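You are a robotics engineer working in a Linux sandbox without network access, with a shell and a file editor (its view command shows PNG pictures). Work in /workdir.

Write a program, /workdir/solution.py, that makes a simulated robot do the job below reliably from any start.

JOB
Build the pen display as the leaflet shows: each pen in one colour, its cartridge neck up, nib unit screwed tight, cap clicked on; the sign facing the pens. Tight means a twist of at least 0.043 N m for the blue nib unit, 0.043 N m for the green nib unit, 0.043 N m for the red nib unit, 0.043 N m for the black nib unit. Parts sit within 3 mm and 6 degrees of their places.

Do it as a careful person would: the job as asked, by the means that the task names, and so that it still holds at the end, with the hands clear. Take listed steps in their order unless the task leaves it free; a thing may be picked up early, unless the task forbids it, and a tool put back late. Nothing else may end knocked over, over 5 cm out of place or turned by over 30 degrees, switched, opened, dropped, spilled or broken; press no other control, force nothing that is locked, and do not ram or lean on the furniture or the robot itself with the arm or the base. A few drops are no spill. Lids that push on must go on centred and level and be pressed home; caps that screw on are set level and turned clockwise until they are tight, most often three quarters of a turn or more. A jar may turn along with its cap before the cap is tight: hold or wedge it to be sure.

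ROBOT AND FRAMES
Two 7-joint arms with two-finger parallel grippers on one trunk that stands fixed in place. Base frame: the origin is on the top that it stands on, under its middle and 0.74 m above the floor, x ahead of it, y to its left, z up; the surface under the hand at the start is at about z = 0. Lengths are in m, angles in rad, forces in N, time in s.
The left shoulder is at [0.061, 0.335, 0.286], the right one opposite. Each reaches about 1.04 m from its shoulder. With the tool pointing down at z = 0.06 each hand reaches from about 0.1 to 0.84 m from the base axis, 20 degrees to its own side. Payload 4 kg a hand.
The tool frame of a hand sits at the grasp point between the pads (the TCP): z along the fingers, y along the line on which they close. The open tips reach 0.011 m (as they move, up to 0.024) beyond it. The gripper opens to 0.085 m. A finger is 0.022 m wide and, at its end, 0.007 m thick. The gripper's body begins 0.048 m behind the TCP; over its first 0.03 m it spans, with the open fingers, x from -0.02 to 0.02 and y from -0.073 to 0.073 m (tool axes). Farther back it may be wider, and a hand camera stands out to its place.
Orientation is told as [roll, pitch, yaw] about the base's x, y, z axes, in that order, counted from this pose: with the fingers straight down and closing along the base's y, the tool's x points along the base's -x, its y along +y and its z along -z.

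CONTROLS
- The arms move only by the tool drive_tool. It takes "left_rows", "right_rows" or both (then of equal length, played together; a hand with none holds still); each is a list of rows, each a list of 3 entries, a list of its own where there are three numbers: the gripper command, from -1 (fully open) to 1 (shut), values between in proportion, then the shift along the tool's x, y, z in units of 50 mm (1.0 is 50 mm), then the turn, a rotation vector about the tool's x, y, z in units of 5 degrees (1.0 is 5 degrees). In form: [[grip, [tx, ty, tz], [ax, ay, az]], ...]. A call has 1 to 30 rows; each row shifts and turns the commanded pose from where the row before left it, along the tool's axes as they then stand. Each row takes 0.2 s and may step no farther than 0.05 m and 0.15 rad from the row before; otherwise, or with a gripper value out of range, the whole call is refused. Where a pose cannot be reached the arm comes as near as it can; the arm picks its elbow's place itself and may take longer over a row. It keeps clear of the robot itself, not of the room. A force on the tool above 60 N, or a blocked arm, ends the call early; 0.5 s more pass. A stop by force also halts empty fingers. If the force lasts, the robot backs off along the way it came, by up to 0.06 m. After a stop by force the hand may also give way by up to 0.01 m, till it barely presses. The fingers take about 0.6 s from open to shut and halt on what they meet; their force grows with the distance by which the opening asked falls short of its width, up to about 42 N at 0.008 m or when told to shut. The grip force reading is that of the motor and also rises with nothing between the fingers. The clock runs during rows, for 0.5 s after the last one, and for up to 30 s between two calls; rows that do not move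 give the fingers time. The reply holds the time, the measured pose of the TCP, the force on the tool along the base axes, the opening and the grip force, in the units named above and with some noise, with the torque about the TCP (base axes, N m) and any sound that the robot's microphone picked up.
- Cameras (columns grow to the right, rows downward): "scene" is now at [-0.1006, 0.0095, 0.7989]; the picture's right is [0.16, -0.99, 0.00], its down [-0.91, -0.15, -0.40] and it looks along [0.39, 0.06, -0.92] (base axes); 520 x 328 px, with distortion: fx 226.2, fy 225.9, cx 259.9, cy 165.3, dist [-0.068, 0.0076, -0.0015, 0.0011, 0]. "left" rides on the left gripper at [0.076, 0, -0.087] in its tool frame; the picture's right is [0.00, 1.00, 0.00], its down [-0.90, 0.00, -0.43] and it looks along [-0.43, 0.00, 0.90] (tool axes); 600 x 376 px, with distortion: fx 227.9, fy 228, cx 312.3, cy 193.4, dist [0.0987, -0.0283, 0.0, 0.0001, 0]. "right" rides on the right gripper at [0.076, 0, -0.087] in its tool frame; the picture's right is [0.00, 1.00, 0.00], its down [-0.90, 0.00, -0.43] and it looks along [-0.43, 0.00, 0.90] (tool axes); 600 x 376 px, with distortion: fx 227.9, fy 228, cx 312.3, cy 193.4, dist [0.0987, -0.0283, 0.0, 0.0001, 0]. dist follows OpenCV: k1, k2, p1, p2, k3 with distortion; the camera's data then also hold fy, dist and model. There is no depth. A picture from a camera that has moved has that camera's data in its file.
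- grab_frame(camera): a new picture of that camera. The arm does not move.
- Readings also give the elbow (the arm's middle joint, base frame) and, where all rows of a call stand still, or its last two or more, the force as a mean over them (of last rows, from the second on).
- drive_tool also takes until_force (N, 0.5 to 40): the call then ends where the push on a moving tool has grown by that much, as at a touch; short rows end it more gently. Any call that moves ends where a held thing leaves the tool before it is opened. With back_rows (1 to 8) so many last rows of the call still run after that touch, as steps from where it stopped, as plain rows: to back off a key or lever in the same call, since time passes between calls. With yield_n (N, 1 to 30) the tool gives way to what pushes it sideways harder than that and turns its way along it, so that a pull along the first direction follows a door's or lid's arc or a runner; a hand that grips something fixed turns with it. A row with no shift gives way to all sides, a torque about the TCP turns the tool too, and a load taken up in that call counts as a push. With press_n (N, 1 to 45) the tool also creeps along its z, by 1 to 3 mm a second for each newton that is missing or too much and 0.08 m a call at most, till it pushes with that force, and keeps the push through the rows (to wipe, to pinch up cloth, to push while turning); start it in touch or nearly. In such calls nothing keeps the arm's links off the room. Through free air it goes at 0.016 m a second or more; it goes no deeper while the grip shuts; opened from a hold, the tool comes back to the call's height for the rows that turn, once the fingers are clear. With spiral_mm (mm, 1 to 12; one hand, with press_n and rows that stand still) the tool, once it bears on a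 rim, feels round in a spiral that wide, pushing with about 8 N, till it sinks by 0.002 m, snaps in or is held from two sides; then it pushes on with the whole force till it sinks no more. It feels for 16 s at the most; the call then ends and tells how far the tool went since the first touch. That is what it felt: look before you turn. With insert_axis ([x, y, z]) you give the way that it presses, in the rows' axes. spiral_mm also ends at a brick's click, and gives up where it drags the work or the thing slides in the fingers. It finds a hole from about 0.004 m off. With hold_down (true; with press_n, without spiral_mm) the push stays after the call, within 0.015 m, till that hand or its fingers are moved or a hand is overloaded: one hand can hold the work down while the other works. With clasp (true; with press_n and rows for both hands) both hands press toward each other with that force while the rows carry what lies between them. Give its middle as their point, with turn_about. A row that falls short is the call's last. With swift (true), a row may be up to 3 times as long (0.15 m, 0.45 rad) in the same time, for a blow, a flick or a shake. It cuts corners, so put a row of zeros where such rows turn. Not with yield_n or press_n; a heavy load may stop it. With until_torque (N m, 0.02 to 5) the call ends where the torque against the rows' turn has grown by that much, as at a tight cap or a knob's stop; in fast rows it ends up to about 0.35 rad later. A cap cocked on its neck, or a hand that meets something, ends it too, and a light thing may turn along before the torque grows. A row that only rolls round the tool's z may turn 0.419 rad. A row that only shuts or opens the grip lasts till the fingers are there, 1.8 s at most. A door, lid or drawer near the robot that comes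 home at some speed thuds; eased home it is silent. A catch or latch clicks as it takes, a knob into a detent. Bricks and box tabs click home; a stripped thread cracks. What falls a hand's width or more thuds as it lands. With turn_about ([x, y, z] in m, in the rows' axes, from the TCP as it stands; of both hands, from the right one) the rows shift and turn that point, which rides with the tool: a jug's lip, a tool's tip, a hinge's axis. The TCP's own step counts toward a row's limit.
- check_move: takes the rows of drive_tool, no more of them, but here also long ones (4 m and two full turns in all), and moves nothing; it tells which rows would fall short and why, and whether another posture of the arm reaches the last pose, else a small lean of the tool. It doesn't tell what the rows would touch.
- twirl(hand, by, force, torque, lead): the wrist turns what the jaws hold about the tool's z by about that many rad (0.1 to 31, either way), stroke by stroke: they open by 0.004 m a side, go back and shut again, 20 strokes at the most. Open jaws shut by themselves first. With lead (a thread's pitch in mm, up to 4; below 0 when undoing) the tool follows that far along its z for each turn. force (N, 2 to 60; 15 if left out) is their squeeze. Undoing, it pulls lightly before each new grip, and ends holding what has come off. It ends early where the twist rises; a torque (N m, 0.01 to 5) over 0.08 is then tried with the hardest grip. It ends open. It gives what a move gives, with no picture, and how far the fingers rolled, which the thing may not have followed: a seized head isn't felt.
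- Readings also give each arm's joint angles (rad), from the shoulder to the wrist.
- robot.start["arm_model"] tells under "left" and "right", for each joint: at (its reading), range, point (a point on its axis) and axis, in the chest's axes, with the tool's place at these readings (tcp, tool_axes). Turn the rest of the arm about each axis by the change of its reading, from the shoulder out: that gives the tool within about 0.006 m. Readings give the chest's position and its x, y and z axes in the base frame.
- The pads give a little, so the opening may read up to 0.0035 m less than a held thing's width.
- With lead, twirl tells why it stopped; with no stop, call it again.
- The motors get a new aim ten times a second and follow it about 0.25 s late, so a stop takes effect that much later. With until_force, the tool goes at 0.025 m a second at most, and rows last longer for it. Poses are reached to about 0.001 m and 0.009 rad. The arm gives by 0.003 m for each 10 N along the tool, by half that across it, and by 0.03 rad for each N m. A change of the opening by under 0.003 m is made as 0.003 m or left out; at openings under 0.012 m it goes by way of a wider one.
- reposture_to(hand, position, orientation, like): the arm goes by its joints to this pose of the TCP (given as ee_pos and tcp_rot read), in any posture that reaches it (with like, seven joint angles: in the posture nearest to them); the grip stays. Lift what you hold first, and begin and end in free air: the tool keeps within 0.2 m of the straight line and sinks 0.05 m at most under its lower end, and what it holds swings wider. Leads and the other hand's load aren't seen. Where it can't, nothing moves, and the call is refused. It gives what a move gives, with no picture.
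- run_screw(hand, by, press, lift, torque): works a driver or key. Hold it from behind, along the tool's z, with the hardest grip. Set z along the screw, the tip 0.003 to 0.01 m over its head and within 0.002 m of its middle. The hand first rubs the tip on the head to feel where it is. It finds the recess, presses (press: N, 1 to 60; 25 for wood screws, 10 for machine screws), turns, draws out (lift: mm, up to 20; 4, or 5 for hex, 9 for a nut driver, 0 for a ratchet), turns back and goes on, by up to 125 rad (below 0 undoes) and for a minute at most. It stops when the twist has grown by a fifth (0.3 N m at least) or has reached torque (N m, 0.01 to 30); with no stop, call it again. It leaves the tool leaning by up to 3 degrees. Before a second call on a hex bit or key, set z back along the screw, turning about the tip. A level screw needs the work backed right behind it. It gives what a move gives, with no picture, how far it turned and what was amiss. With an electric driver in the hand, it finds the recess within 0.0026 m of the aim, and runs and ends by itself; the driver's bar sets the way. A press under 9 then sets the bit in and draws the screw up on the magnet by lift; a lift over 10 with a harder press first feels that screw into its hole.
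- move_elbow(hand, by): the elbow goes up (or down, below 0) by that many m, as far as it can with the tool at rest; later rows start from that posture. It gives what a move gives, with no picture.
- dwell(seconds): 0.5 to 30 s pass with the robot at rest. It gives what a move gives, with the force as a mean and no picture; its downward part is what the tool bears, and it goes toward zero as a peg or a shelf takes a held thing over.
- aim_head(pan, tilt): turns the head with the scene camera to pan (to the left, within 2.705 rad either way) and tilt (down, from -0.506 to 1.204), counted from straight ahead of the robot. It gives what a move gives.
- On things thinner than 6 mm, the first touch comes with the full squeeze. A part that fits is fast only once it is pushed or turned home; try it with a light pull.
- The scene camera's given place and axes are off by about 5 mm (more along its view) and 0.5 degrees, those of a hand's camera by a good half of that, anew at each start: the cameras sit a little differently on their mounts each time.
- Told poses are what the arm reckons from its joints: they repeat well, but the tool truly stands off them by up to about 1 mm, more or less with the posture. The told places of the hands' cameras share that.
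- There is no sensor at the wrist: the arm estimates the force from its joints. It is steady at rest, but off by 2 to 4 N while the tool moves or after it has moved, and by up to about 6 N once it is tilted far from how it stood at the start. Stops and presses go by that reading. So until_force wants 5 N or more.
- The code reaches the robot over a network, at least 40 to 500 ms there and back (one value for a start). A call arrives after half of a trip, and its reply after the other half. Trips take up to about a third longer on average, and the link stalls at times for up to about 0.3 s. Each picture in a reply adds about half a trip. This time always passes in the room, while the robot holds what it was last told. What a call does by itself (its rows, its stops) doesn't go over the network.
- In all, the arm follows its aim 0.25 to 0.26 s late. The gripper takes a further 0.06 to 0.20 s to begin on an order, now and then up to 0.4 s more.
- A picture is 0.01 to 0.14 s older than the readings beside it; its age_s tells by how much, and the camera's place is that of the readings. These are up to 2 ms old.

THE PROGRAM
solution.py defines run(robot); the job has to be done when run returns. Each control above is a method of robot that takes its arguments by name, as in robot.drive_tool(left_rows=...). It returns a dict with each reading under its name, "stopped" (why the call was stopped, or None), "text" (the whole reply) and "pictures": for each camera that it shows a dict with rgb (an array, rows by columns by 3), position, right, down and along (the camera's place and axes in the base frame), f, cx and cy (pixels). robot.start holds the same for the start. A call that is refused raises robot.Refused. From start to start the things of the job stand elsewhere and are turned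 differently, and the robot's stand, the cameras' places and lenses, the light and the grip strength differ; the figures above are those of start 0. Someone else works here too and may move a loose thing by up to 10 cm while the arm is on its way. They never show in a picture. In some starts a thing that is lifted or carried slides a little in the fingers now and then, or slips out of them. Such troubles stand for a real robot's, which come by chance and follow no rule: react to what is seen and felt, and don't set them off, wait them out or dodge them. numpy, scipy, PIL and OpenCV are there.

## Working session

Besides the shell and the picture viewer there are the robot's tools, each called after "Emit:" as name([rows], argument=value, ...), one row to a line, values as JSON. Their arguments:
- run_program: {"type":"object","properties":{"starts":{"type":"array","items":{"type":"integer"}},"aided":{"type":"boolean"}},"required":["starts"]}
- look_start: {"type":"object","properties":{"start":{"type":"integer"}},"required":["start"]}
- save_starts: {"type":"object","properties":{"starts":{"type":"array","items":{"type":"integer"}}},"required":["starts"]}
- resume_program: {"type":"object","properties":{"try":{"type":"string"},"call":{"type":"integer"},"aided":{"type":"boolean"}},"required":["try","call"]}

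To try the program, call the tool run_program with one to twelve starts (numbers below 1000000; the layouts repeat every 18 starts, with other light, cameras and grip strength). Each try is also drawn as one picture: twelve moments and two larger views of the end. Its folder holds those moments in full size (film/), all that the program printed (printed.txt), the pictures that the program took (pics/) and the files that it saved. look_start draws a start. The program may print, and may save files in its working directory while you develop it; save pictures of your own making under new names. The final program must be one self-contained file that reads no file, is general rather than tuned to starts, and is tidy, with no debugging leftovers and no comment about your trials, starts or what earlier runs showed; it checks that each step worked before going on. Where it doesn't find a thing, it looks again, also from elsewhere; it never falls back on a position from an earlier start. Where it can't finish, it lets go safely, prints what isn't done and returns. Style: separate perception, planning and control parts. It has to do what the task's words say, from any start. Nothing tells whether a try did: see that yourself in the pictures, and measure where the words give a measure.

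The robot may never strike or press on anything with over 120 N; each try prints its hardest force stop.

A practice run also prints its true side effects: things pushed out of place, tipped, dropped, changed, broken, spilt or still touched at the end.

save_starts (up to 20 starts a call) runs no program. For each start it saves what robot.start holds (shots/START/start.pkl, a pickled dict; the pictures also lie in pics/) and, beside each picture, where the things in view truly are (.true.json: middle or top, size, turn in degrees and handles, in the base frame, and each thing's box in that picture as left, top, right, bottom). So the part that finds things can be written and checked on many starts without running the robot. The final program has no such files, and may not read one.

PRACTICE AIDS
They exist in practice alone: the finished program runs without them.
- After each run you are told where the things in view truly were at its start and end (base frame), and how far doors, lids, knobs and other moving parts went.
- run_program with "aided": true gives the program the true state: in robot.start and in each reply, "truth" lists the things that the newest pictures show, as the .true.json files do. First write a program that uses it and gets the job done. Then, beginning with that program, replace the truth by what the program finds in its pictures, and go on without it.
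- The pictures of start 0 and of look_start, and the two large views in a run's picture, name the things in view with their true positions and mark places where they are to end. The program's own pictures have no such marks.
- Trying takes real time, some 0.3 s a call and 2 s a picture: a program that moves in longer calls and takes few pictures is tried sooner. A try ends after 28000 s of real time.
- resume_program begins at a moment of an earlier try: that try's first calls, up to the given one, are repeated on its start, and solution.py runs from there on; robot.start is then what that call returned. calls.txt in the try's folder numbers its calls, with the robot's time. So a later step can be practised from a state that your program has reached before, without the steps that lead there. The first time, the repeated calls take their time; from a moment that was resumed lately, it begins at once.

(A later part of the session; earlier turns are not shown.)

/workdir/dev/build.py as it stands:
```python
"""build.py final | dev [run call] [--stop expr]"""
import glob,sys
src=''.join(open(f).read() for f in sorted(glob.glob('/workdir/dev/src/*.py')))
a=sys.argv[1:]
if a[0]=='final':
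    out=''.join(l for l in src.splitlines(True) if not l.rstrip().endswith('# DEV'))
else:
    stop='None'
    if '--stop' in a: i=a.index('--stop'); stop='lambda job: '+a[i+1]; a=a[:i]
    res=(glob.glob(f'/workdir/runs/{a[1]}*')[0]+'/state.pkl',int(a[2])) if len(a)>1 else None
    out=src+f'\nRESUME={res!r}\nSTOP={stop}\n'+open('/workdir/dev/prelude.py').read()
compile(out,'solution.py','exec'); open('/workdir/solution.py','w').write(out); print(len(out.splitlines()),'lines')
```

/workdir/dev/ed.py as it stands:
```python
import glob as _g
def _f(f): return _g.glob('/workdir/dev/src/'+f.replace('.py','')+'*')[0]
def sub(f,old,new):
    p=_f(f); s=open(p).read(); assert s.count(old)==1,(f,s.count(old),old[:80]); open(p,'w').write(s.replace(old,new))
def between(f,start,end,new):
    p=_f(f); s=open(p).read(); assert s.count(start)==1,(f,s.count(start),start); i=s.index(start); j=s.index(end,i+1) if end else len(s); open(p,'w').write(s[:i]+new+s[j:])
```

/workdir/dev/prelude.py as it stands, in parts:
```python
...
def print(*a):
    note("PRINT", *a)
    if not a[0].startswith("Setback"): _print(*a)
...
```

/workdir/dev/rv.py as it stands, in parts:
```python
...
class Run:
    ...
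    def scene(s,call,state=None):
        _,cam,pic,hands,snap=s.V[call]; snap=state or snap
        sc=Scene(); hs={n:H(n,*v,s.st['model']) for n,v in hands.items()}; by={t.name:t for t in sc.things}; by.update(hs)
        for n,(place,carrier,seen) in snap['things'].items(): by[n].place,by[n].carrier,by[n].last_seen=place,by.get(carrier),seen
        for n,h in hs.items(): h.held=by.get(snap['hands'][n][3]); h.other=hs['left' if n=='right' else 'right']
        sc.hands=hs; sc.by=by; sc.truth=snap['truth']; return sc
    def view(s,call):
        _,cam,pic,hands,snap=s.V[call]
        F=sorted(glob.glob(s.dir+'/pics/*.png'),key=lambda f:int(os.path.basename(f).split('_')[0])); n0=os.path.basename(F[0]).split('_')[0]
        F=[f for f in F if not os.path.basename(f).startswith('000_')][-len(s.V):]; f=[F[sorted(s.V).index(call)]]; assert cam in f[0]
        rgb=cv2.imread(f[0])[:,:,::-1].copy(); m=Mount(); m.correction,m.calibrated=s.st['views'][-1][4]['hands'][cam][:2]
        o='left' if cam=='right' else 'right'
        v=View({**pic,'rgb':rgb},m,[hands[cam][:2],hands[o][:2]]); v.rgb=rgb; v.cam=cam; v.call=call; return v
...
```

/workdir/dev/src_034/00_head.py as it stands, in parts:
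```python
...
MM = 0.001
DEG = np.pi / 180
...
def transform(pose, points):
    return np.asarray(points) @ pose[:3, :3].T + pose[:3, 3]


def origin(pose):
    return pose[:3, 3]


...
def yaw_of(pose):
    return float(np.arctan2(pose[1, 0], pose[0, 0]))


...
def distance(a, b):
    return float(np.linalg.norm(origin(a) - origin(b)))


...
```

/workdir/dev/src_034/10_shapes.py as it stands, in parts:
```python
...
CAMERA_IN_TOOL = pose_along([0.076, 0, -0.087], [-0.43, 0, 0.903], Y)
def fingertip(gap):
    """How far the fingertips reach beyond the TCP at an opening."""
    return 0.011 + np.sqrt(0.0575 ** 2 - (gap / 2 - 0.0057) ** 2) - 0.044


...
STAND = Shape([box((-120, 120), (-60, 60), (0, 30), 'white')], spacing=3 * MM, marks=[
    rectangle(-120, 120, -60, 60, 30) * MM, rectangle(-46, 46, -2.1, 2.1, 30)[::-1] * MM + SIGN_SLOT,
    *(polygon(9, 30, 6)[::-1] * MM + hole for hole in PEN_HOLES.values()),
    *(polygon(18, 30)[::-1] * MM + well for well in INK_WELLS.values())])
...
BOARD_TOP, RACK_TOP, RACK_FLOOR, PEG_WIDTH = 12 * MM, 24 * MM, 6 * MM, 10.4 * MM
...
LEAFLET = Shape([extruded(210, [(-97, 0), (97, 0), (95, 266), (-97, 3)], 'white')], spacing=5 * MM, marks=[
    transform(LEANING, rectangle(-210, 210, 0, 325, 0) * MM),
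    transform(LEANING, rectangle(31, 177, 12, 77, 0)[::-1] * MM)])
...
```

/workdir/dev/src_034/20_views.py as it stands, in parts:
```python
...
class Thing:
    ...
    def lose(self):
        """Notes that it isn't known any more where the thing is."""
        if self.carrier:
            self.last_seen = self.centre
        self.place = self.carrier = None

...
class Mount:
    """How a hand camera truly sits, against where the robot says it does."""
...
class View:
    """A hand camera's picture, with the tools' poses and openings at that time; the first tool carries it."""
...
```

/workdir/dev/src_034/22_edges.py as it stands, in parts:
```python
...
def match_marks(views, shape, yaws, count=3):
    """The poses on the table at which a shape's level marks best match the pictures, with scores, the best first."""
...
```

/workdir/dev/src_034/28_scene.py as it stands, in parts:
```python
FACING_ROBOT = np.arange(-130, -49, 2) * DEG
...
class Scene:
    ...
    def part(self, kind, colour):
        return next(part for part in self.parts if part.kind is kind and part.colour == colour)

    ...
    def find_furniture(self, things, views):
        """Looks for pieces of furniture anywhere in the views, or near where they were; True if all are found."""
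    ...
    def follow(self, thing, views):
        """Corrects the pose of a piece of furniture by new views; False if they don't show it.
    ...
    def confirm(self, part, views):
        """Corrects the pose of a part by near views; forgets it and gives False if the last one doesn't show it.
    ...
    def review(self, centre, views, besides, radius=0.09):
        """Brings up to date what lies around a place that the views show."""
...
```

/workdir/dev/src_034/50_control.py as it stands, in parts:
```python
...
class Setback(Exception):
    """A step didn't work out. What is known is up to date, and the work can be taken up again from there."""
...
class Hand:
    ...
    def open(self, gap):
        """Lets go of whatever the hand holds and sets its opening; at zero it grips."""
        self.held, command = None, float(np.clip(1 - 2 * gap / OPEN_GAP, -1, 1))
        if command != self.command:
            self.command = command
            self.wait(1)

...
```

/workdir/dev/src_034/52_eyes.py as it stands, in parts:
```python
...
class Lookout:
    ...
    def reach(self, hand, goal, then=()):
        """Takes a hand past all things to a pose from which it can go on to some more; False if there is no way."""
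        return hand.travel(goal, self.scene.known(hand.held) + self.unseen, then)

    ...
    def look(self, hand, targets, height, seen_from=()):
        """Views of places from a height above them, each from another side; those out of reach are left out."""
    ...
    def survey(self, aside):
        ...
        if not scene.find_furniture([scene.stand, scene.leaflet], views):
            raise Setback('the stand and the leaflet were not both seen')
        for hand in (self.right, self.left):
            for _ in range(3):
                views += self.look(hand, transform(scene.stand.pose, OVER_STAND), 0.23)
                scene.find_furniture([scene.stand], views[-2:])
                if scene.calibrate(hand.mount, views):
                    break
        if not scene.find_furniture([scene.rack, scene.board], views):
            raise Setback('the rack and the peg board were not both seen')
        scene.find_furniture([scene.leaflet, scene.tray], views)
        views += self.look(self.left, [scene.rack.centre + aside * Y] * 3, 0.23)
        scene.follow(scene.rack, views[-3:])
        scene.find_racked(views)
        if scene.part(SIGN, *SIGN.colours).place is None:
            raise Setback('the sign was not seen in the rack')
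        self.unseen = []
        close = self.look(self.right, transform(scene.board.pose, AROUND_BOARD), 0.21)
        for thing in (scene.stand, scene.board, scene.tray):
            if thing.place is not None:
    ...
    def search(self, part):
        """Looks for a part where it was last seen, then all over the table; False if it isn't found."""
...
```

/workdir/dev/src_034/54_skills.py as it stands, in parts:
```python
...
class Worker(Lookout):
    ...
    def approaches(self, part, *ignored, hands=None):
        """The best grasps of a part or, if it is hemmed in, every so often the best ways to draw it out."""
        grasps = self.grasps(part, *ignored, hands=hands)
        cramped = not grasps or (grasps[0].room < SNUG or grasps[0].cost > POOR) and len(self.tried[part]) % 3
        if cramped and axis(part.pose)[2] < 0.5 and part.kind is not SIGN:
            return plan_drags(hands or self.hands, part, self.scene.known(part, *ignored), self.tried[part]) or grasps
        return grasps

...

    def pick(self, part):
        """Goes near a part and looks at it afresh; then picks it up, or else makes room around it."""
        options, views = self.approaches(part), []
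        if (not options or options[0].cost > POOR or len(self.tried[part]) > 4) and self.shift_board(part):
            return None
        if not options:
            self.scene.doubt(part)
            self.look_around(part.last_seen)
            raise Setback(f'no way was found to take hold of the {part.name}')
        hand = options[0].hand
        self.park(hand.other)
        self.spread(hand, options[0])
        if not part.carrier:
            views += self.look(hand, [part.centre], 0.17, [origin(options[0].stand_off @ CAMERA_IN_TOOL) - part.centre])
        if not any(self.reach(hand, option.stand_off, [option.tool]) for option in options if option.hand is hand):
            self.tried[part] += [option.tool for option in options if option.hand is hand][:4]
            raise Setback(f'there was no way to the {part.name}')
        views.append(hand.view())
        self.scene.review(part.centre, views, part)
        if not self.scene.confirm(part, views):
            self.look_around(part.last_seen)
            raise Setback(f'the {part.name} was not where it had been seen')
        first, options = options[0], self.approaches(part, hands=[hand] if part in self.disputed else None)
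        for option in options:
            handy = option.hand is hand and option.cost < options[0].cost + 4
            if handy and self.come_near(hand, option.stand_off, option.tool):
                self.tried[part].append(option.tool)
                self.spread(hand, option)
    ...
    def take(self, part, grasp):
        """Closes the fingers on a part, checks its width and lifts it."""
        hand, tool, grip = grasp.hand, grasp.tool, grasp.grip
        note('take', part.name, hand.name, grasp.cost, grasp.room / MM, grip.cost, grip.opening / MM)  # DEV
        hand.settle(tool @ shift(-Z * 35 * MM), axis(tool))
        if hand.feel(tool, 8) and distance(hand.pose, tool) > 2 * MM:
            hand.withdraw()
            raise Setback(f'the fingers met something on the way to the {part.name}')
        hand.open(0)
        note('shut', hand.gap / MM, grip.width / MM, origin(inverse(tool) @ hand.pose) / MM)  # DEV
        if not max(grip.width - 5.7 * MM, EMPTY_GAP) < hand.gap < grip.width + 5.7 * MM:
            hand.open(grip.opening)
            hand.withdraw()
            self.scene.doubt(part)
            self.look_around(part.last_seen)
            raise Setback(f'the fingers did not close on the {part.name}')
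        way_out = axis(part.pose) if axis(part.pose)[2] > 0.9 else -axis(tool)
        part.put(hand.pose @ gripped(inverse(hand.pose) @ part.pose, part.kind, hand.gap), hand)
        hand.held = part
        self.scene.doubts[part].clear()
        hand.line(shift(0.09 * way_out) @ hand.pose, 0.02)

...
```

View /workdir/pics/a.png

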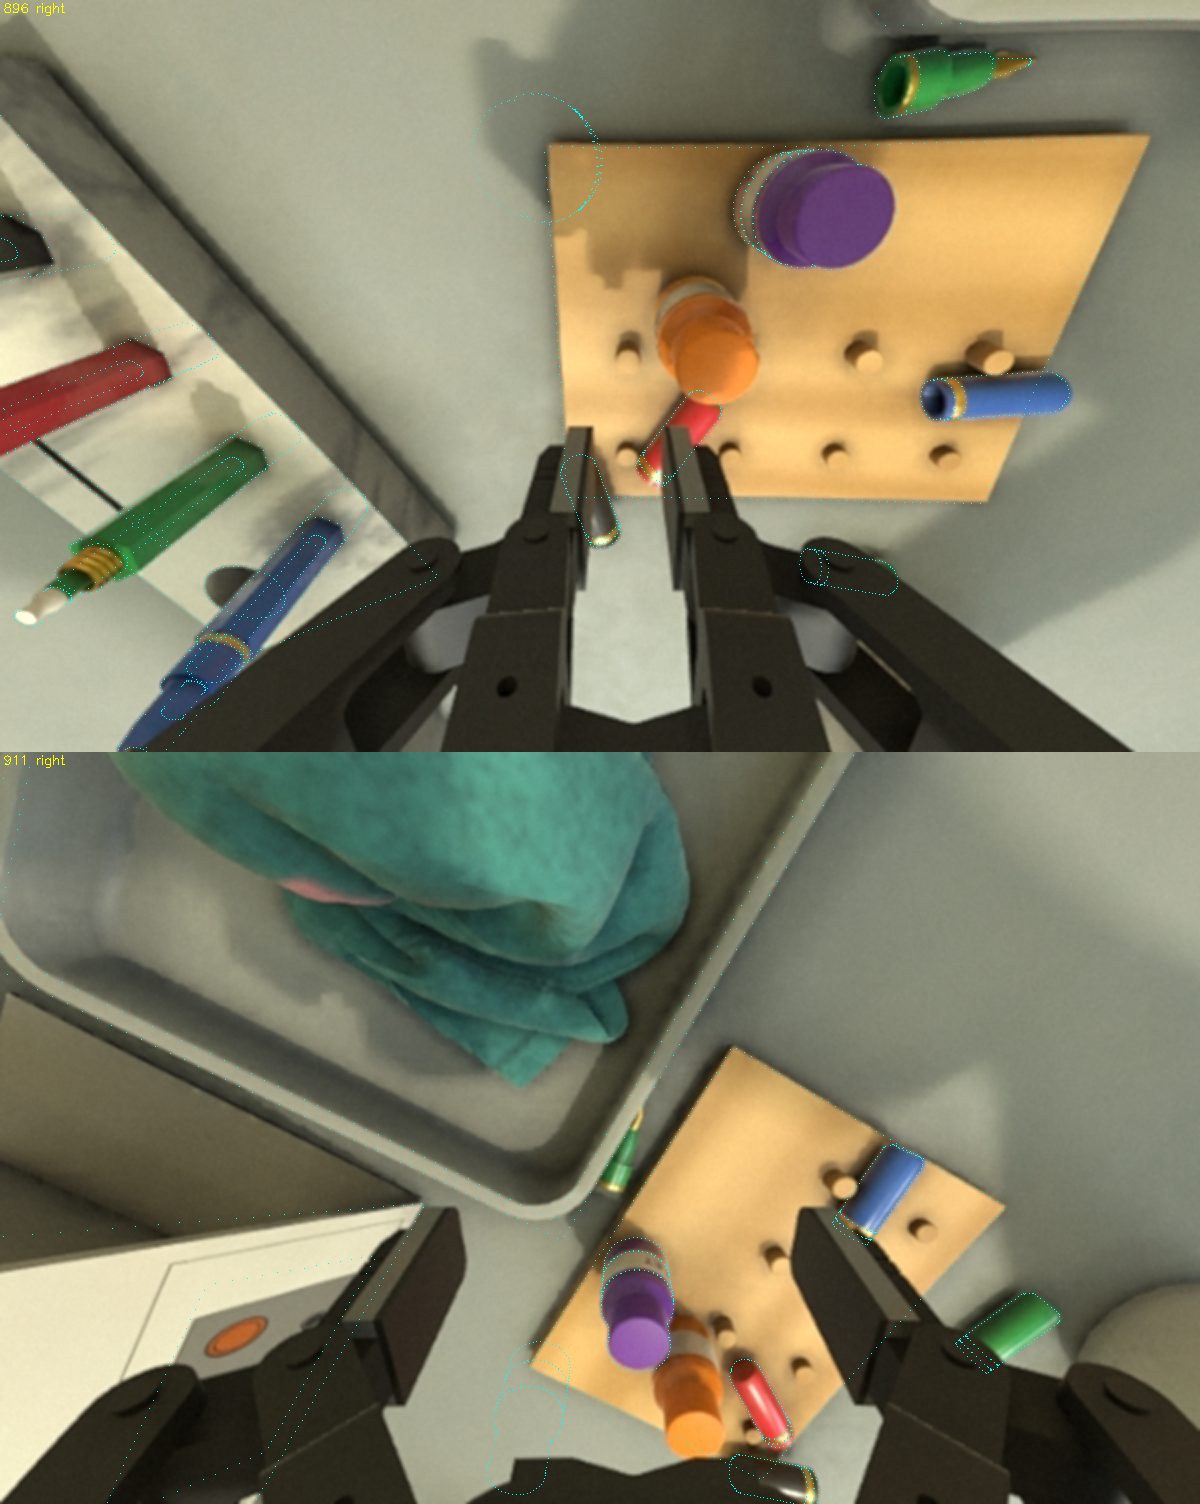

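```bash
cd /workdir && cat dev/src/28_scene.py
```

```text
FACING_ROBOT = np.arange(-130, -49, 2) * DEG
LEAST_MATCH = {STAND: 0.36, LEAFLET: 0.45, RACK: 0.45, BOARD: 0.4, TRAY: 0.12}
ANY_HEIGHT, IN_HOLE, LEANING_IN_SEAT = slack(8, 4, 0.3, 3), slack(0.6, 0.2, 0.4, 1), slack(2, 1, 3, 1)


class Scene:
    """What is known of the things on the table. A part that the stand carries is in its place in the display."""

    def __init__(self):
        self.stand, self.leaflet, self.rack, self.board, self.tray = self.furniture = [
            Thing('stand', STAND), Thing('leaflet', LEAFLET), Thing('rack', RACK), Thing('peg board', BOARD),
            Thing('tray', TRAY)]
        self.parts = [Thing(f'{colour} {kind.name}', kind.shape(colour), kind=kind, colour=colour)
                      for kind in LEAFLET_STEPS for colour in kind.colours]
        self.things = self.furniture + self.parts + [Thing('mast', MAST, np.eye(4))]
        self.delivered = set()                              # the parts that were ever brought to their seats
        self.doubts = {part: [] for part in self.parts}     # where each part was sought in vain

    def known(self, *besides):
        return [thing for thing in self.things if thing.place is not None and thing not in besides]

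    def loose(self):
        """The parts that are known to lie or stand about."""
        return [part for part in self.parts if part.place is not None and part.carrier is None]

    def part(self, kind, colour):
        return next(part for part in self.parts if part.kind is kind and part.colour == colour)

    def seat(self, part):
        """Where a part belongs. A pen is built up on its barrel, as that stands in its hole."""
        if part.kind in (CARTRIDGE, NIB, CAP):
            barrel = self.part(BARREL, part.colour)
            foot = barrel.pose if barrel.carrier is self.stand else self.seat(barrel)
            return foot @ shift(Z * (part.kind.seat - STAND_FLOOR))
        if part.kind is SIGN:
            return self.stand.pose @ shift(SIGN_SLOT + STAND_FLOOR * Z) @ turn(-90 * DEG * Z)
        return self.stand.pose @ shift({**PEN_HOLES, **INK_WELLS}[part.colour] + STAND_FLOOR * Z)

    def find_furniture(self, things, views):
        """Looks for pieces of furniture anywhere in the views, or near where they were; True if all are found."""
        options, others = {}, [other for other in self.known(*things) if other in self.furniture]
        for thing in things:
            yaws = np.arange(0, 360, 3) * DEG if thing is self.stand else FACING_ROBOT
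            options[thing] = [(pose, score - LEAST_MATCH[thing.shape], None)
                              for pose, score in match_marks(views, thing.shape, yaws, 12)
                              if (thing.place is None or distance(pose, thing.pose) < 0.16)
                              and not any(overlap(thing, pose, other, other.pose) for other in others)]
        found = share_out(options, 0)
        for thing, (pose, *_) in found.items():
            note('furniture', thing.name, _[0], origin(pose) / MM, yaw_of(pose) / DEG)  # DEV
            thing.put(fit(views, thing.shape, pose, ON_TABLE, self.known(thing))[0])
        return len(found) == len(things)

    def follow(self, thing, views):
        """Corrects the pose of a piece of furniture by new views; False if they don't show it.

        The stand may seem a little higher or lower than it is, which takes up the errors of the arm.
        """
        others, sigmas = self.known(thing), ANY_HEIGHT if thing is self.stand else ON_TABLE
        level, wide, narrow = on_table(thing.pose), (5, 3, 2, 1.5, 1.5), (2, 1.5, 1.5, 1.5)
        ways = [(sigmas, wide)] + [(sigmas, narrow), (ON_TABLE, wide)] * (thing is self.stand)
        pose, agreeing = max((fit(views, thing.shape, level, give, others, reaches) for give, reaches in ways),
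                             key=lambda match: round(match[1], 1) - (abs(origin(match[0])[2]) > 3 * MM))
        if agreeing < 0.5 and self.find_furniture([thing], views):
            pose, agreeing = fit(views, thing.shape, thing.pose, sigmas, others)
        note('follow', thing.name, agreeing, (origin(pose) - origin(level)) / MM)  # DEV
        if agreeing >= 0.5:
            thing.put(pose)
        return agreeing >= 0.5

    def follow_barrel(self, colour, view):
        """Corrects how a barrel stands in its hole."""
        barrel = self.part(BARREL, colour)
        pose, agreeing = fit([view], barrel.shape, self.seat(barrel), IN_HOLE, self.known(barrel), (2.5, 1.5, 1.5))
        note('barrel', agreeing, (transform(pose, 0.086 * Z) - transform(self.seat(barrel), 0.086 * Z)) / MM)  # DEV
        barrel.put(pose if agreeing > 0.5 else self.seat(barrel), self.stand)

    def calibrate(self, mount, views):
        """Calibrates a camera on the stand, as seen from near and from afar; False unless enough views agree."""
        others = self.known(self.stand)
        for reaches in ((10, 8, 6, 4, 2.5, 1.5, 1.5), (4, 2.5, 1.5, 1.5)):
            expected, sightings = on_table(self.stand.pose), {}
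            for view in views:
                if view.mount is mount and view.sees(transform(expected, STAND.edges[0]), others).mean() > 0.55:
                    seen, agreeing = fit([view], STAND, expected, slack(8, 6, 0.4, 3), others, reaches)
                    if agreeing > 0.7:
                        sightings[view] = sighting(view, seen, expected, others)
            correction, pose, agreeing = reconcile(mount, expected, sightings)
            note('calibrate', len(sightings), agreeing, origin(correction) / MM, rotation_of(correction) / DEG)  # DEV
            if agreeing < 4:
                return False
            mount.correction, mount.calibrated = correction, True
            self.stand.put(pose)
        return True

    def usual_places(self, part):
        """The poses in which such a part is kept, or was last put, each with what carries it there."""
        on_rack = {SIGN: [shift(RACK_SLOT + RACK_FLOOR * Z) @ turn(side * 90 * DEG * Z) for side in (-1, 1)],
                   BARREL: [shift(hole + RACK_FLOOR * Z) for hole in ROWS[0]],
                   CARTRIDGE: [shift(hole + RACK_FLOOR * Z) for hole in ROWS[1]]}
        places = [(self.rack.pose @ place, self.rack) for place in on_rack.get(part.kind, ())]
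        if part.kind is CAP:
            places += [(self.board.pose @ shift(peg + BOARD_TOP * Z), None) for row in ROWS for peg in row]
        if part in self.delivered:
            places.append((self.seat(part), self.stand))
        return places

    def usual_matches(self, part, views, others, leaning):
        """How well the views show a part in each of its usual places, leaning too if asked: pose, score and carrier."""
        for pose, carrier in self.usual_places(part):
            near = views_of_spot(views, transform(pose, part.kind.length * Z), others, 8 * MM)
            if len(near) > 1 and not any(overlap(part, pose, other, other.pose) for other in others
                                         if other.kind and other.carrier is not self.stand):
                yield *weighed(near, part, pose, STANDING, others, (3, 2, 1.5)), carrier
                if leaning and carrier is self.rack and part.kind is not SIGN:
                    yield *match_leaning(near, part, pose, others), carrier

    def credible(self, part, pose, score, carrier=None):
        """A match, marked down where the part is unlikely to be and where print or a hole would mimic it."""
        centre = transform(pose, part.shape.centre)
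        printed = self.leaflet.clearance(centre[None])[0] < centre[2] / 2
        hole = not carrier and axis(pose)[2] > 0.9 and self.stand.clearance(origin(pose)[None] - 5 * MM * Z)[0] < 0
        in_vain = sum(np.linalg.norm(centre - place) < 12 * MM for place in self.doubts[part])
        far = part.last_seen is not None and np.linalg.norm((centre - part.last_seen)[:2]) > 0.14
        unlikely = not carrier and (far or len(self.doubts[part]) > 2)
        return pose, score - 0.06 * in_vain - 0.13 * unlikely - 0.3 * (printed or hole), carrier

    def doubt(self, part):
        """Forgets where a part is, and notes that it wasn't to be had there."""
        self.doubts[part].append(part.centre)
        part.lose()

    def find_racked(self, views):
        """Tells what stands where in the rack. Colours are told apart best by sharing out the holes among them all."""
        for kind in (SIGN, BARREL, CARTRIDGE):
            options = {part: list(self.usual_matches(part, views, self.known(), False))
                       for part in self.parts if part.kind is kind}
            for part, (pose, _, carrier) in share_out(options, FAINT / 2).items():
                note('found', part.name, _, part_error(part, pose))  # DEV
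                part.put(pose, carrier)

    def find(self, parts, views):
        """Looks for parts in their usual places and all over. Black comes last: shadows mimic it."""
        for part in parts:
            part.lose()
        for colour in (*INKS, *SIGN.colours, *PENS):
            others = self.known()
            options = {part: [self.credible(part, *match) for match in self.usual_matches(part, views, others, True)]
                       for part in parts if part.colour == colour}
            found = share_out(options, FAINT)
            for spot in self.spots(views, colour) if options and colour not in SIGN.colours else ():
                if len(found) == len(options) and min(match[1] for match in found.values()) > CLEAR:
                    break
                near = views_of_spot(views, spot, others)
                for part, matches in options.items() if len(near) > 1 else ():
                    matches.append(self.credible(part, *match_part(near, part, spot, others)))
                found = share_out(options, FAINT)
            for part, (pose, score, carrier) in found.items():
                note('found', part.name, score, part_error(part, pose))  # DEV
                part.put(pose, carrier, score > DISTINCT)

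    def spots(self, views, colour):
        """Where parts of a colour may be. Black ones are also sought by their gold bands."""
        if colour != 'black':
            return colour_spots(views, colour, self.known(), 8)
        black, gold = (colour_spots(views, name, self.known(), 16) for name in ('black', 'gold'))
        return np.vstack([black[:6], gold[:6], black[6:]])

    def confirm(self, part, views):
        """Corrects the pose of a part by near views; forgets it and gives False if the last one doesn't show it.

        A racked part counts as there while its rack is: seen from above, glints hide its colour. A single view
        can't tell depth, so it only serves to refine a pose.
        """
        others = self.known(part)
        if part.carrier:
            pose, score = fit(views, part.shape, part.pose, STANDING, others)
            there = fit(views, RACK, self.rack.pose, ON_TABLE, self.known(self.rack), (1.5,))[1] > 0.7
            note('confirm', part.name, there, part_error(part, pose))  # DEV
        else:
            pose, score = (match_part(views, part, part.centre, others) if len(views) > 1 else
                           weighed(views, part, part.pose, LYING, others, (4, 2.5, 1.5)))
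            centre = transform(pose, part.shape.centre)
            moved = np.linalg.norm(centre - part.centre) > 6 * MM
            if moved and len(views) > 1:
                pose, score = max((pose, score), match_part(views, part, centre, others), key=lambda match: match[1])
            shown = evidence(views[-1:], part.shape, pose, others, 0.3) > 0.15
            there = shown and score > (DISTINCT if moved else FAINT)
            note('confirm', part.name, len(views), score, there, part_error(part, pose))  # DEV
        if there:
            part.put(pose, part.carrier, score > DISTINCT)
        else:
            self.doubt(part)
        return there

    def review(self, centre, views, besides, radius=0.09):
        """Brings up to date what lies around a place that the views show."""
        for thing in (self.stand, self.rack, self.board):
            if thing.place is not None and thing.clearance(centre[None])[0] < radius / 2:
                self.follow(thing, views)
        moved = []
        for part in self.loose():
            others = self.known(part)
            if part is not besides and np.linalg.norm(part.centre - centre) < radius and all(
                    view.sees(part.centre[None], others)[0] for view in views):
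                if weighed(views, part, part.pose, LYING, others)[1] < 0.2:
                    moved.append(part)
        self.find(moved, views)

    def identify(self, part, view, score):
        """The part that a hand holds. If it looks more like another of its kind, the two exchange what is known."""
        hand = part.carrier
        for other in self.parts:
            if other.kind is part.kind and other.colour in PENS and other.carrier not in (hand, self.stand):
                guess = replace(other, place=part.place, carrier=hand)
                place, better = fit_held(view, hand.pose, guess, IN_FINGERS, SLIPS[:1])
                if better > score + 0.2 and colour_lead([view], other, hand.pose @ place, ()) > 0:
                    part.place, part.carrier, part.last_seen = other.place, other.carrier, other.last_seen
                    other.put(hand.pose @ place, hand)
                    return other
        return part

    def shows_seated(self, part, views):
        """Whether the views show a part at its seat, where it may lean a little."""
        others = self.known(part)
        for lean in (0, 2.5, -2.5):
            start = self.seat(part) @ turn(Y * lean * DEG)
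            pose = fit(views, part.shape, start, LEANING_IN_SEAT, others, (6, 4, 2.5, 1.5, 1.5))[0]
            note('seated', part.name, evidence(views, part.shape, pose, others, 0.25), origin(inverse(self.seat(part)) @ pose) / MM, angle_between(axis(pose), Z) / DEG)  # DEV
            if evidence(views, part.shape, pose, others, 0.25) > FAINT:
                return True
        return False


IN_FINGERS = np.array([3 * MM, 0.5 * MM, 3 * MM, 0.4 * DEG, 8 * DEG, 0.5 * DEG])
ACROSS_FINGERS = np.array([0.5 * MM, 2 * MM, 1 * MM, 4 * DEG, 0.5 * DEG, 0.5 * DEG])
PADS = 15 * MM * Z
# The ways in which a part may have slid, swung or been taken end for end, each with a cost; the likeliest first.
SLIPS = sorted([(abs(x) / 200 + abs(z) / 300 + abs(pitch) / 400, np.array([x * MM, 0, z * MM, 0, pitch * DEG, 0]))
                for x in (0, 5, -5) for z in (0, 5, -5, 10, -10, 16) for pitch in (0, 6, -6, 12, -12, 20, -20, 30, -30)]
               + [(0.12, np.array([x * MM, 0, 0, 0, np.pi, 0])) for x in range(-24, 25, 6)], key=lambda slip: slip[0])


def centred(place, kind):
    """A place in the fingers as their grip makes it: midway between the pads and, unless clearly askew, along them."""
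    along = axis(place) if abs(axis(place)[1]) > 2.5 * DEG and not kind.flats else axis(place) * [1, 0, 1]
    length = (PADS - origin(place)) @ axis(place)
    pads = (origin(place) + length * axis(place)) * [1, 0, 1]
    return pose_along(pads - length * unit(along), along, place[:3, 0])


def fit_held(view, tool, part, sigmas, slips=SLIPS):
    """A part's place in the fingers and its score, from a view and the tool's pose. Slips are tried at their cost."""
    best = (part.place, -1.0)
    for cost, slip in slips:
        if best[1] > 0.65 - cost:
            break
        start = nudged(part.place, PADS, slip)
        place, agreeing = fit([view], part.shape, start, sigmas, (), (6, 4, 2.5, 1.5, 1.5), [tool])
        whole = evidence([view], part.shape, tool @ place, least_seen=0.15)
        ends = evidence([view], part.shape, tool @ place, least_seen=0.02, crosswise=0.6)
        score = agreeing ** 2 if part.kind is SIGN else (whole + ends) / 2
        best = max(best, (place, score - cost), key=lambda match: match[1])
    return best


def confirm_held(part, view):
    """Corrects a part's sideways place in the fingers by the hand's own camera; False if it seems to have slid."""
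    tool = part.carrier.pose
    place = fit([view], part.shape, part.place, IN_FINGERS * [1, 2, 0.2, 3, 1, 1], (), (5, 3, 2, 1.5), [tool])[0]
    seen, expected = (view.project(transform(pose, part.shape.pieces[0].bottom)) for pose in (tool @ place, part.pose))
    across_end = seen[seen[:, 1].argmin()] + [[0, 1.5], [0, -1.5]]
    end = max(-np.diff(sample(view.likeness(material), across_end))[0] for material in part.shape.materials[:2])
    note('own view', softened(end), (seen - expected).mean(0), place_change(part.place, place))  # DEV
    if np.abs((seen - expected).mean(0)).max() > 3 or part.colour in PENS and softened(end) < 0.2:
        return False
    part.place = shift((origin(place) - origin(part.place)) * Y) @ part.place
    return True
```

```bash
cd /workdir && for r in runs/02[0-6]_* runs/034_*; do [ -f $r/log.txt ] && grep -m1 "furniture leaflet\|not both seen" $r/log.txt | awk -v r=$r '{split(r,a,"start"); printf "%s(L%d):%s ", a[2], a[2]%18, $5}'; done | fold -w 200; echo; grep -l "not both seen\|not seen in the rack" runs/0*/log.txt; sed -n 1,60p dev/src/22_edges.py | head -5; grep -n "def match_marks" -A42 dev/src/2*.py
```

```text
40(L4):0.18 43(L7):0.28 45(L9):0.22 46(L10):0.22 47(L11):0.23 48(L12):0.26 49(L13):0.19 51(L15):0.14 52(L16):0.17 53(L17):0.19 55(L1):0.25 43(L7):0.28 45(L9):0.21 46(L10):0.22 53(L17):0.19 54(L0):0.27
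 55(L1):0.26 56(L2):0.16 57(L3):0.20 59(L5):0.31 60(L6):0.21 62(L8):0.14 68(L14):0.05 109(L1):0.17 110(L2):0.05 111(L3):0.26 112(L4):0.11 113(L5):0.15 114(L6):0.15 117(L9):0.22 118(L10):0.21 121(L13):
0.12 123(L15):0.15 124(L16):0.27 125(L17):0.26 109(L1):0.16 110(L2):0.04 123(L15):0.15 125(L17):0.26 130(L4):0.07 133(L7):0.07 134(L8):0.28 137(L11):0.23 138(L12):0.21 140(L14):0.25 142(L16):0.24 144(
L0):0.24 145(L1):0.20 147(L3):0.20 148(L4):0.21 149(L5):0.05 150(L6):0.18 153(L9):0.09 154(L10):0.29 156(L12):0.30 157(L13):0.21 158(L14):0.19 161(L17):0.29 163(L1):0.24 164(L2):0.12 168(L6):0.30 169(
L7):0.11 170(L8):0.27 171(L9):0.25 173(L11):0.30 174(L12):0.15 175(L13):0.15 177(L15):0.21 178(L16):the 180(L0):0.18 189(L9):0.18 
runs/016_start8/log.txt
runs/024_start109/log.txt
runs/034_start178/log.txt


def contrast(inner, outer, beyond):
    """For each edge, a mix of red, green and blue that is high on its inner side and blind to shadows outside."""
    inside = unit(np.reshape([COLOURS[name] for name in inner], (-1, 3)))
dev/src/22_edges.py:144:def match_marks(views, shape, yaws, count=3):
dev/src/22_edges.py-145-    """The poses on the table at which a shape's level marks best match the pictures, with scores, the best first."""
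dev/src/22_edges.py-146-    points, along = shape.edges[:2]
dev/src/22_edges.py-147-    level = (np.abs(along[:, 2]) < 0.01) & (points[:, 2] < 0.1)
dev/src/22_edges.py-148-    points, inward = points[level], np.cross(Z, along[level])
dev/src/22_edges.py-149-    heights, layers = np.unique(points[:, 2].round(4), return_inverse=True)
dev/src/22_edges.py-150-    mix = contrast(shape.materials[:1], shape.materials[-1:], [COLOURS['grey']])[0]
dev/src/22_edges.py-151-    maps = np.concatenate([edge_map(views, height, mix) for height in heights], axis=-1)
dev/src/22_edges.py-152-    half = int(np.linalg.norm(points[:, :2], axis=1).max() / MAP_STEP) + 1
dev/src/22_edges.py-153-    maps = np.pad(maps, ((half, half), (half, half), (0, 0))).transpose(2, 0, 1).copy()
dev/src/22_edges.py-154-    best, best_yaw = np.full((len(MAP_X), len(MAP_Y)), -np.inf), np.zeros((len(MAP_X), len(MAP_Y)))
dev/src/22_edges.py-155-    for yaw in yaws:
dev/src/22_edges.py-156-        cells = np.round(transform(turn(Z * yaw), points) / MAP_STEP).astype(int) + half
dev/src/22_edges.py-157-        score = np.zeros(best.shape, np.float32)
dev/src/22_edges.py-158-        for (i, j, _), layer, direction in zip(cells, layers, transform(turn(Z * yaw), inward) / len(points)):
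dev/src/22_edges.py-159-            for k in (0, 1):
dev/src/22_edges.py-160-                score = cv2.scaleAdd(maps[2 * layer + k, i:i + len(MAP_X), j:j + len(MAP_Y)], direction[k], score)
dev/src/22_edges.py-161-        best_yaw[score > best] = yaw
dev/src/22_edges.py-162-        best = np.maximum(best, score)
dev/src/22_edges.py-163-    peaks = sorted(map(tuple, np.argwhere(best == ndimage.maximum_filter(best, 25))), key=lambda cell: -best[cell])
dev/src/22_edges.py-164-    return [(shift([MAP_X[i], MAP_Y[j], 0]) @ turn(Z * best_yaw[i, j]), float(best[i, j])) for i, j in peaks[:count]]
```

```bash
cd /workdir && export OMP_NUM_THREADS=1 OPENBLAS_NUM_THREADS=1 && python dev/build.py dev >/dev/null; cat > /tmp/lf.py <<'EOF'
exec(open('/workdir/dev/rv.py').read().split("if __name__")[0])
import re
for name in ['034_start178','026_start149','025_start110','025_start130','025_start133','026_start153','034_start169','034_start164','034_start168']:
    r=Run(name); log=open(r.dir+'/log.txt').read()
    c=int(re.search(r'^ *(\d+) .*furniture stand',log,re.M).group(1))
    vs=[r.view(k) for k in sorted(r.V) if k<=c]
    for v in vs: v.mount.correction,v.mount.calibrated=Mount().correction,False
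    vs=[View({**r.V[v.call][2],'rgb':v.rgb},Mount(),v.hands if hasattr(v,'hands') else [r.V[v.call][3][v.cam][:2],r.V[v.call][3]['left' if v.cam=='right' else 'right'][:2]]) for v in vs]
    for sh,yaws,n in ((LEAFLET,FACING_ROBOT,'leaf'),(STAND,np.arange(0,360,3)*DEG,'stand')):
        print(name,n,' | '.join(f'{s:.2f} {origin(p)[0]*1000:.0f},{origin(p)[1]*1000:.0f} {yaw_of(p)/DEG:.0f}' for p,s in match_marks(vs,sh,yaws,4)))
EOF
python /tmp/lf.py; for r in runs/02[4-6]_* runs/034_*; do [ -f $r/log.txt ] && for f in stand rack "peg board" tray; do grep -m1 "furniture $f" $r/log.txt | sed -E "s/.*furniture $f ([0-9.-]+).*/\1/" | tr '\n' ' '; done; echo -n "| "; done | fold -w 200
```

```text
034_start178 leaf 0.43 615,-105 -90 | 0.27 537,54 -86 | 0.25 537,-603 -90 | 0.25 540,-501 -90
034_start178 stand 0.62 390,-120 -99 | 0.35 399,-69 81 | 0.33 381,-171 -99 | 0.27 579,-657 180
026_start149 leaf 0.50 621,-69 -86 | 0.24 771,-660 -100 | 0.23 315,264 -88 | 0.23 540,111 -84
026_start149 stand 0.60 276,-63 15 | 0.35 225,-78 15 | 0.35 324,-51 15 | 0.24 633,-708 -90
025_start110 leaf 0.49 564,-141 -90 | 0.40 489,-474 -90 | 0.39 735,-489 -90 | 0.38 735,-603 -90
025_start110 stand 0.57 225,-129 15 | 0.32 174,-141 15 | 0.30 273,-117 15 | 0.29 213,-75 -168
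025_start130 leaf 0.52 597,-177 -98 | 0.35 627,6 -100 | 0.24 525,-516 -92 | 0.23 567,-711 -90
025_start130 stand 0.56 264,-147 -162 | 0.34 312,-132 -162 | 0.33 216,-165 -162 | 0.27 327,84 87
025_start133 leaf 0.52 615,-132 -88 | 0.32 777,-435 -88 | 0.28 615,45 -90 | 0.26 777,-636 -90
025_start133 stand 0.61 336,-123 150 | 0.33 381,-150 150 | 0.25 561,-645 180 | 0.24 318,78 90
026_start153 leaf 0.54 561,3 -92 | 0.39 735,-462 -90 | 0.38 732,-627 -92 | 0.37 738,-372 -92
026_start153 stand 0.56 249,27 27 | 0.33 204,3 27 | 0.31 297,51 27 | 0.28 579,-678 87
034_start169 leaf 0.56 618,-132 -88 | 0.32 777,-387 -82 | 0.26 522,-492 -92 | 0.26 777,-525 -84
034_start169 stand 0.66 339,-123 150 | 0.36 384,-150 150 | 0.27 312,-168 -30 | 0.26 417,-102 -120
034_start164 leaf 0.57 564,-141 -90 | 0.45 489,-477 -90 | 0.42 735,-489 -90 | 0.41 732,-603 -90
034_start164 stand 0.55 225,-132 15 | 0.31 513,-642 180 | 0.31 273,-120 15 | 0.30 171,-144 -165
034_start168 leaf 0.75 609,-99 -90 | 0.32 777,-378 -86 | 0.32 540,-498 -90 | 0.30 537,-606 -90
034_start168 stand 0.64 273,-138 -24 | 0.36 318,-159 -24 | 0.28 195,-168 63 | 0.27 561,-648 180
0.27 0.28 0.25 0.32 | 0.21 0.29 0.25 0.39 | 0.38 0.28 0.22 0.36 | 0.26 0.25 0.27 0.27 | 0.28 0.26 0.33 0.36 | 0.37 0.31 0.34 0.37 | 0.34 0.19 0.21 0.36 | 0.32 0.30 0.37 0.36 | 0.34 0.32 0.26 0.37 | 0.
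37 0.29 0.33 0.33 | 0.36 0.30 0.30 0.39 | 0.39 0.29 0.21 0.39 | 0.27 0.29 0.25 0.33 | 0.21 0.29 0.25 0.39 | 0.37 0.29 0.33 0.34 | 0.39 0.29 0.20 0.38 | 0.20 0.27 0.26 0.36 | 0.25 0.30 0.24 0.41 | 0.42
 0.30 0.43 0.39 | 0.37 0.29 0.29 0.37 | 0.28 0.26 0.32 0.32 | 0.40 0.31 0.27 0.41 | 0.36 0.31 0.31 0.41 | 0.42 0.29 0.35 0.37 | 0.36 0.30 0.24 0.31 | 0.29 0.30 0.26 0.36 | 0.34 0.26 0.29 0.30 | 0.24 0
.27 0.36 0.38 | 0.37 0.28 0.31 0.38 | 0.20 0.20 0.23 0.37 | 0.39 0.29 0.36 0.31 | 0.37 0.26 0.31 0.24 | 0.37 0.31 0.26 0.37 | 0.35 0.30 0.26 0.42 | 0.42 0.30 0.22 0.37 | 0.36 0.23 0.22 0.34 | 0.19 0.3
1 0.29 0.38 | 0.28 0.29 0.34 0.42 | 0.30 0.29 0.22 0.31 | 0.38 0.29 0.42 0.36 | 0.27 0.26 0.24 0.34 | 0.39 0.31 0.34 0.38 | 0.31 0.27 0.31 0.28 | 0.35 0.31 0.25 0.37 | 0.38 0.26 0.34 0.33 | 0.26 0.30 
0.31 0.33 | 0.33 0.29 0.34 0.38 | 0.32 0.27 0.23 0.38 | 
```

```bash
cd /workdir && export OMP_NUM_THREADS=1 OPENBLAS_NUM_THREADS=1 && cat > /tmp/e.py <<'EOF'
exec(open('/workdir/dev/ed.py').read())
sub('28_scene', "LEAFLET: 0.45,", "LEAFLET: 0.38,")
sub('52_eyes', '''        if not scene.find_furniture([scene.rack, scene.board], views):
            raise Setback('the rack and the peg board were not both seen')
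        scene.find_furniture([scene.leaflet, scene.tray], views)
''', '''        scene.leaflet.lose()
        if not scene.find_furniture([scene.leaflet, scene.rack, scene.board], views):
            raise Setback('the leaflet, the rack and the peg board were not all seen')
        scene.find_furniture([scene.tray], views)
''')
sub('54_skills', '''    def pick(self, part):
        """Goes near a part and looks at it afresh; then picks it up, or else makes room around it."""
        options, views = self.approaches(part), []
''', '''    def scout(self, hand, options, part, spot):
        """Brings a hand in front of a spot at a part and looks afresh at what lies there.

        Gives the views, or none if all of the hand's approaches are out of reach.
        """
        side = origin(options[0].stand_off @ CAMERA_IN_TOOL) - spot
        views = [] if part.carrier else self.look(hand, [spot], 0.17, [side])
        if not any(self.reach(hand, option.stand_off, [option.tool]) for option in options if option.hand is hand):
            return []
        views.append(hand.view())
        self.scene.review(spot, views, part)
        return views

    def pick(self, part):
        """Goes near a part and looks at it afresh; then picks it up, or else makes room around it."""
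        options = self.approaches(part)
''')
between('54_skills', "        if not part.carrier:\n            views += self.look", "        if not self.scene.confirm(part, views):", '''        if not (views := self.scout(hand, options, part, part.centre)):
            self.tried[part] += [option.tool for option in options if option.hand is hand][:4]
            raise Setback(f'there was no way to the {part.name}')
''')
sub('54_skills', '''        if not any(self.reach(hand, option.stand_off, [option.tool]) for option in options if option.hand is hand):
            return False
        scene.follow(board, [hand.view()])
''', '''        if not self.scout(hand, options, part, transform(options[0].tool, fingertip(PEG_WIDTH) * Z)):
            return False
''')
sub('54_skills', '''        hand.open(0)
        start = hand.pose
''', '''        if distance(hand.pose, drag.tool) < 3 * MM:
            hand.open(0)
        start = hand.pose
''')
EOF
python /tmp/e.py && python dev/build.py dev && cat dev/lib.py | head -20 && cat > /tmp/lf.py <<'EOF'
exec(open('/workdir/dev/rv.py').read().split("if __name__")[0])
import re
for name in ['034_start178','026_start149','025_start110','025_start130','026_start153','034_start164','034_start175','034_start174','034_start171','026_start147']:
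    r=Run(name); log=open(r.dir+'/log.txt').read()
    c=int(re.search(r'^ *(\d+) .*furniture rack',log,re.M).group(1))
    vs=[r.view(k) for k in sorted(r.V) if k<=c and (name!='034_start178' or k>71)]
    S=r.scene(max(k for k in r.V if k<=c)); S.leaflet.lose(); S.rack.lose(); S.board.lose(); S.tray.lose()
    ok=S.find_furniture([S.leaflet,S.rack,S.board],vs); S.find_furniture([S.tray],vs)
    old=r.st['states'][min(r.st['states'])]['things']
    print(name,ok,[ (np.round((origin(t.pose)-origin(old[t.name][0]))/MM,1)[:2] if t.place is not None else None) for t in (S.leaflet,S.rack,S.board,S.tray)])
EOF
python /tmp/lf.py | grep -v furniture
```

```text
2792 lines
import glob,pickle,time,sys,os
import numpy as np, cv2
np.set_printoptions(suppress=True,precision=2,linewidth=170)
def note(*a): print(*[round(x,2) if isinstance(x,float) else x for x in a]) if VERB else None
VERB=False
def part_error(part,pose): return ''
for _f in sorted(glob.glob('/workdir/dev/src/*.py')):
    exec(compile(open(_f).read(),_f,'exec'))
STARTS=[0,1,19]+list(range(2,18))
def load(s): return pickle.load(open(sorted(glob.glob(f'/workdir/runs/*_start{s}/data.pkl'))[-1],'rb'))
def tpose(t):
    """true pose, origin at the middle"""
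    a=(t['yaw']-90)*DEG; ti=t['tilt']*DEG
    if t['tilt']==0: return shift(t['centre'])@turn(Z*t['yaw']*DEG)
    return pose_along(t['centre'],heading(a)*np.sin(ti)+Z*np.cos(ti),heading(a+np.pi/2))
def rdpose(rd,h):
    p=shift(rd[h+'_ee_pos']); p[:3,:3]=Rotation.from_euler('xyz',rd[h+'_tcp_rot']).as_matrix()@np.diag([-1.,1,-1]); return p
def rawproj(p,P):
    q=(P-p['position'])@np.c_[p['right'],p['down'],p['along']]; x=q[...,:2]/q[...,2:]; r2=(x*x).sum(-1,keepdims=True)
    return x*(1+p['dist'][0]*r2+p['dist'][1]*r2*r2)*p['f']+[p['cx'],p['cy']]
034_start178 True [array([ 0., -0.]), array([ 0.8, -0.5]), array([0.1, 1.3]), array([-0.7, -1.2])]
026_start149 True [array([-0.,  0.]), array([-0.4, -0.5]), array([0.1, 0.2]), array([-0.1, -0.6])]
025_start110 True [array([0., 0.]), array([0.6, 0.2]), array([-0.3,  0.3]), array([-0.3, -1.5])]
025_start130 True [array([-0.,  0.]), array([-0.5, -0.1]), array([0.3, 0.2]), array([-0.2, -0.4])]
026_start153 True [array([0., 0.]), array([-0.3, -0.8]), array([0.3, 1.3]), array([0.6, 0.4])]
034_start164 True [array([0., 0.]), array([0.3, 0.1]), array([-0.2,  0.5]), array([-0. , -1.5])]
034_start175 True [array([0., 0.]), array([-0.1, -0.2]), array([ 0.2, -0. ]), array([-0.1, -0.9])]
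034_start174 True [array([0., 0.]), array([-0.1, -0.3]), array([0.4, 0.8]), array([2.4, 3.6])]
034_start171 True [array([-0.,  0.]), array([-0.1, -0.8]), array([0.5, 1. ]), array([ 0.8, -0.1])]
026_start147 True [array([ 0., -0.]), array([-0.4,  0.3]), array([0.3, 0.3]), array([-0.1, -0.2])]
```

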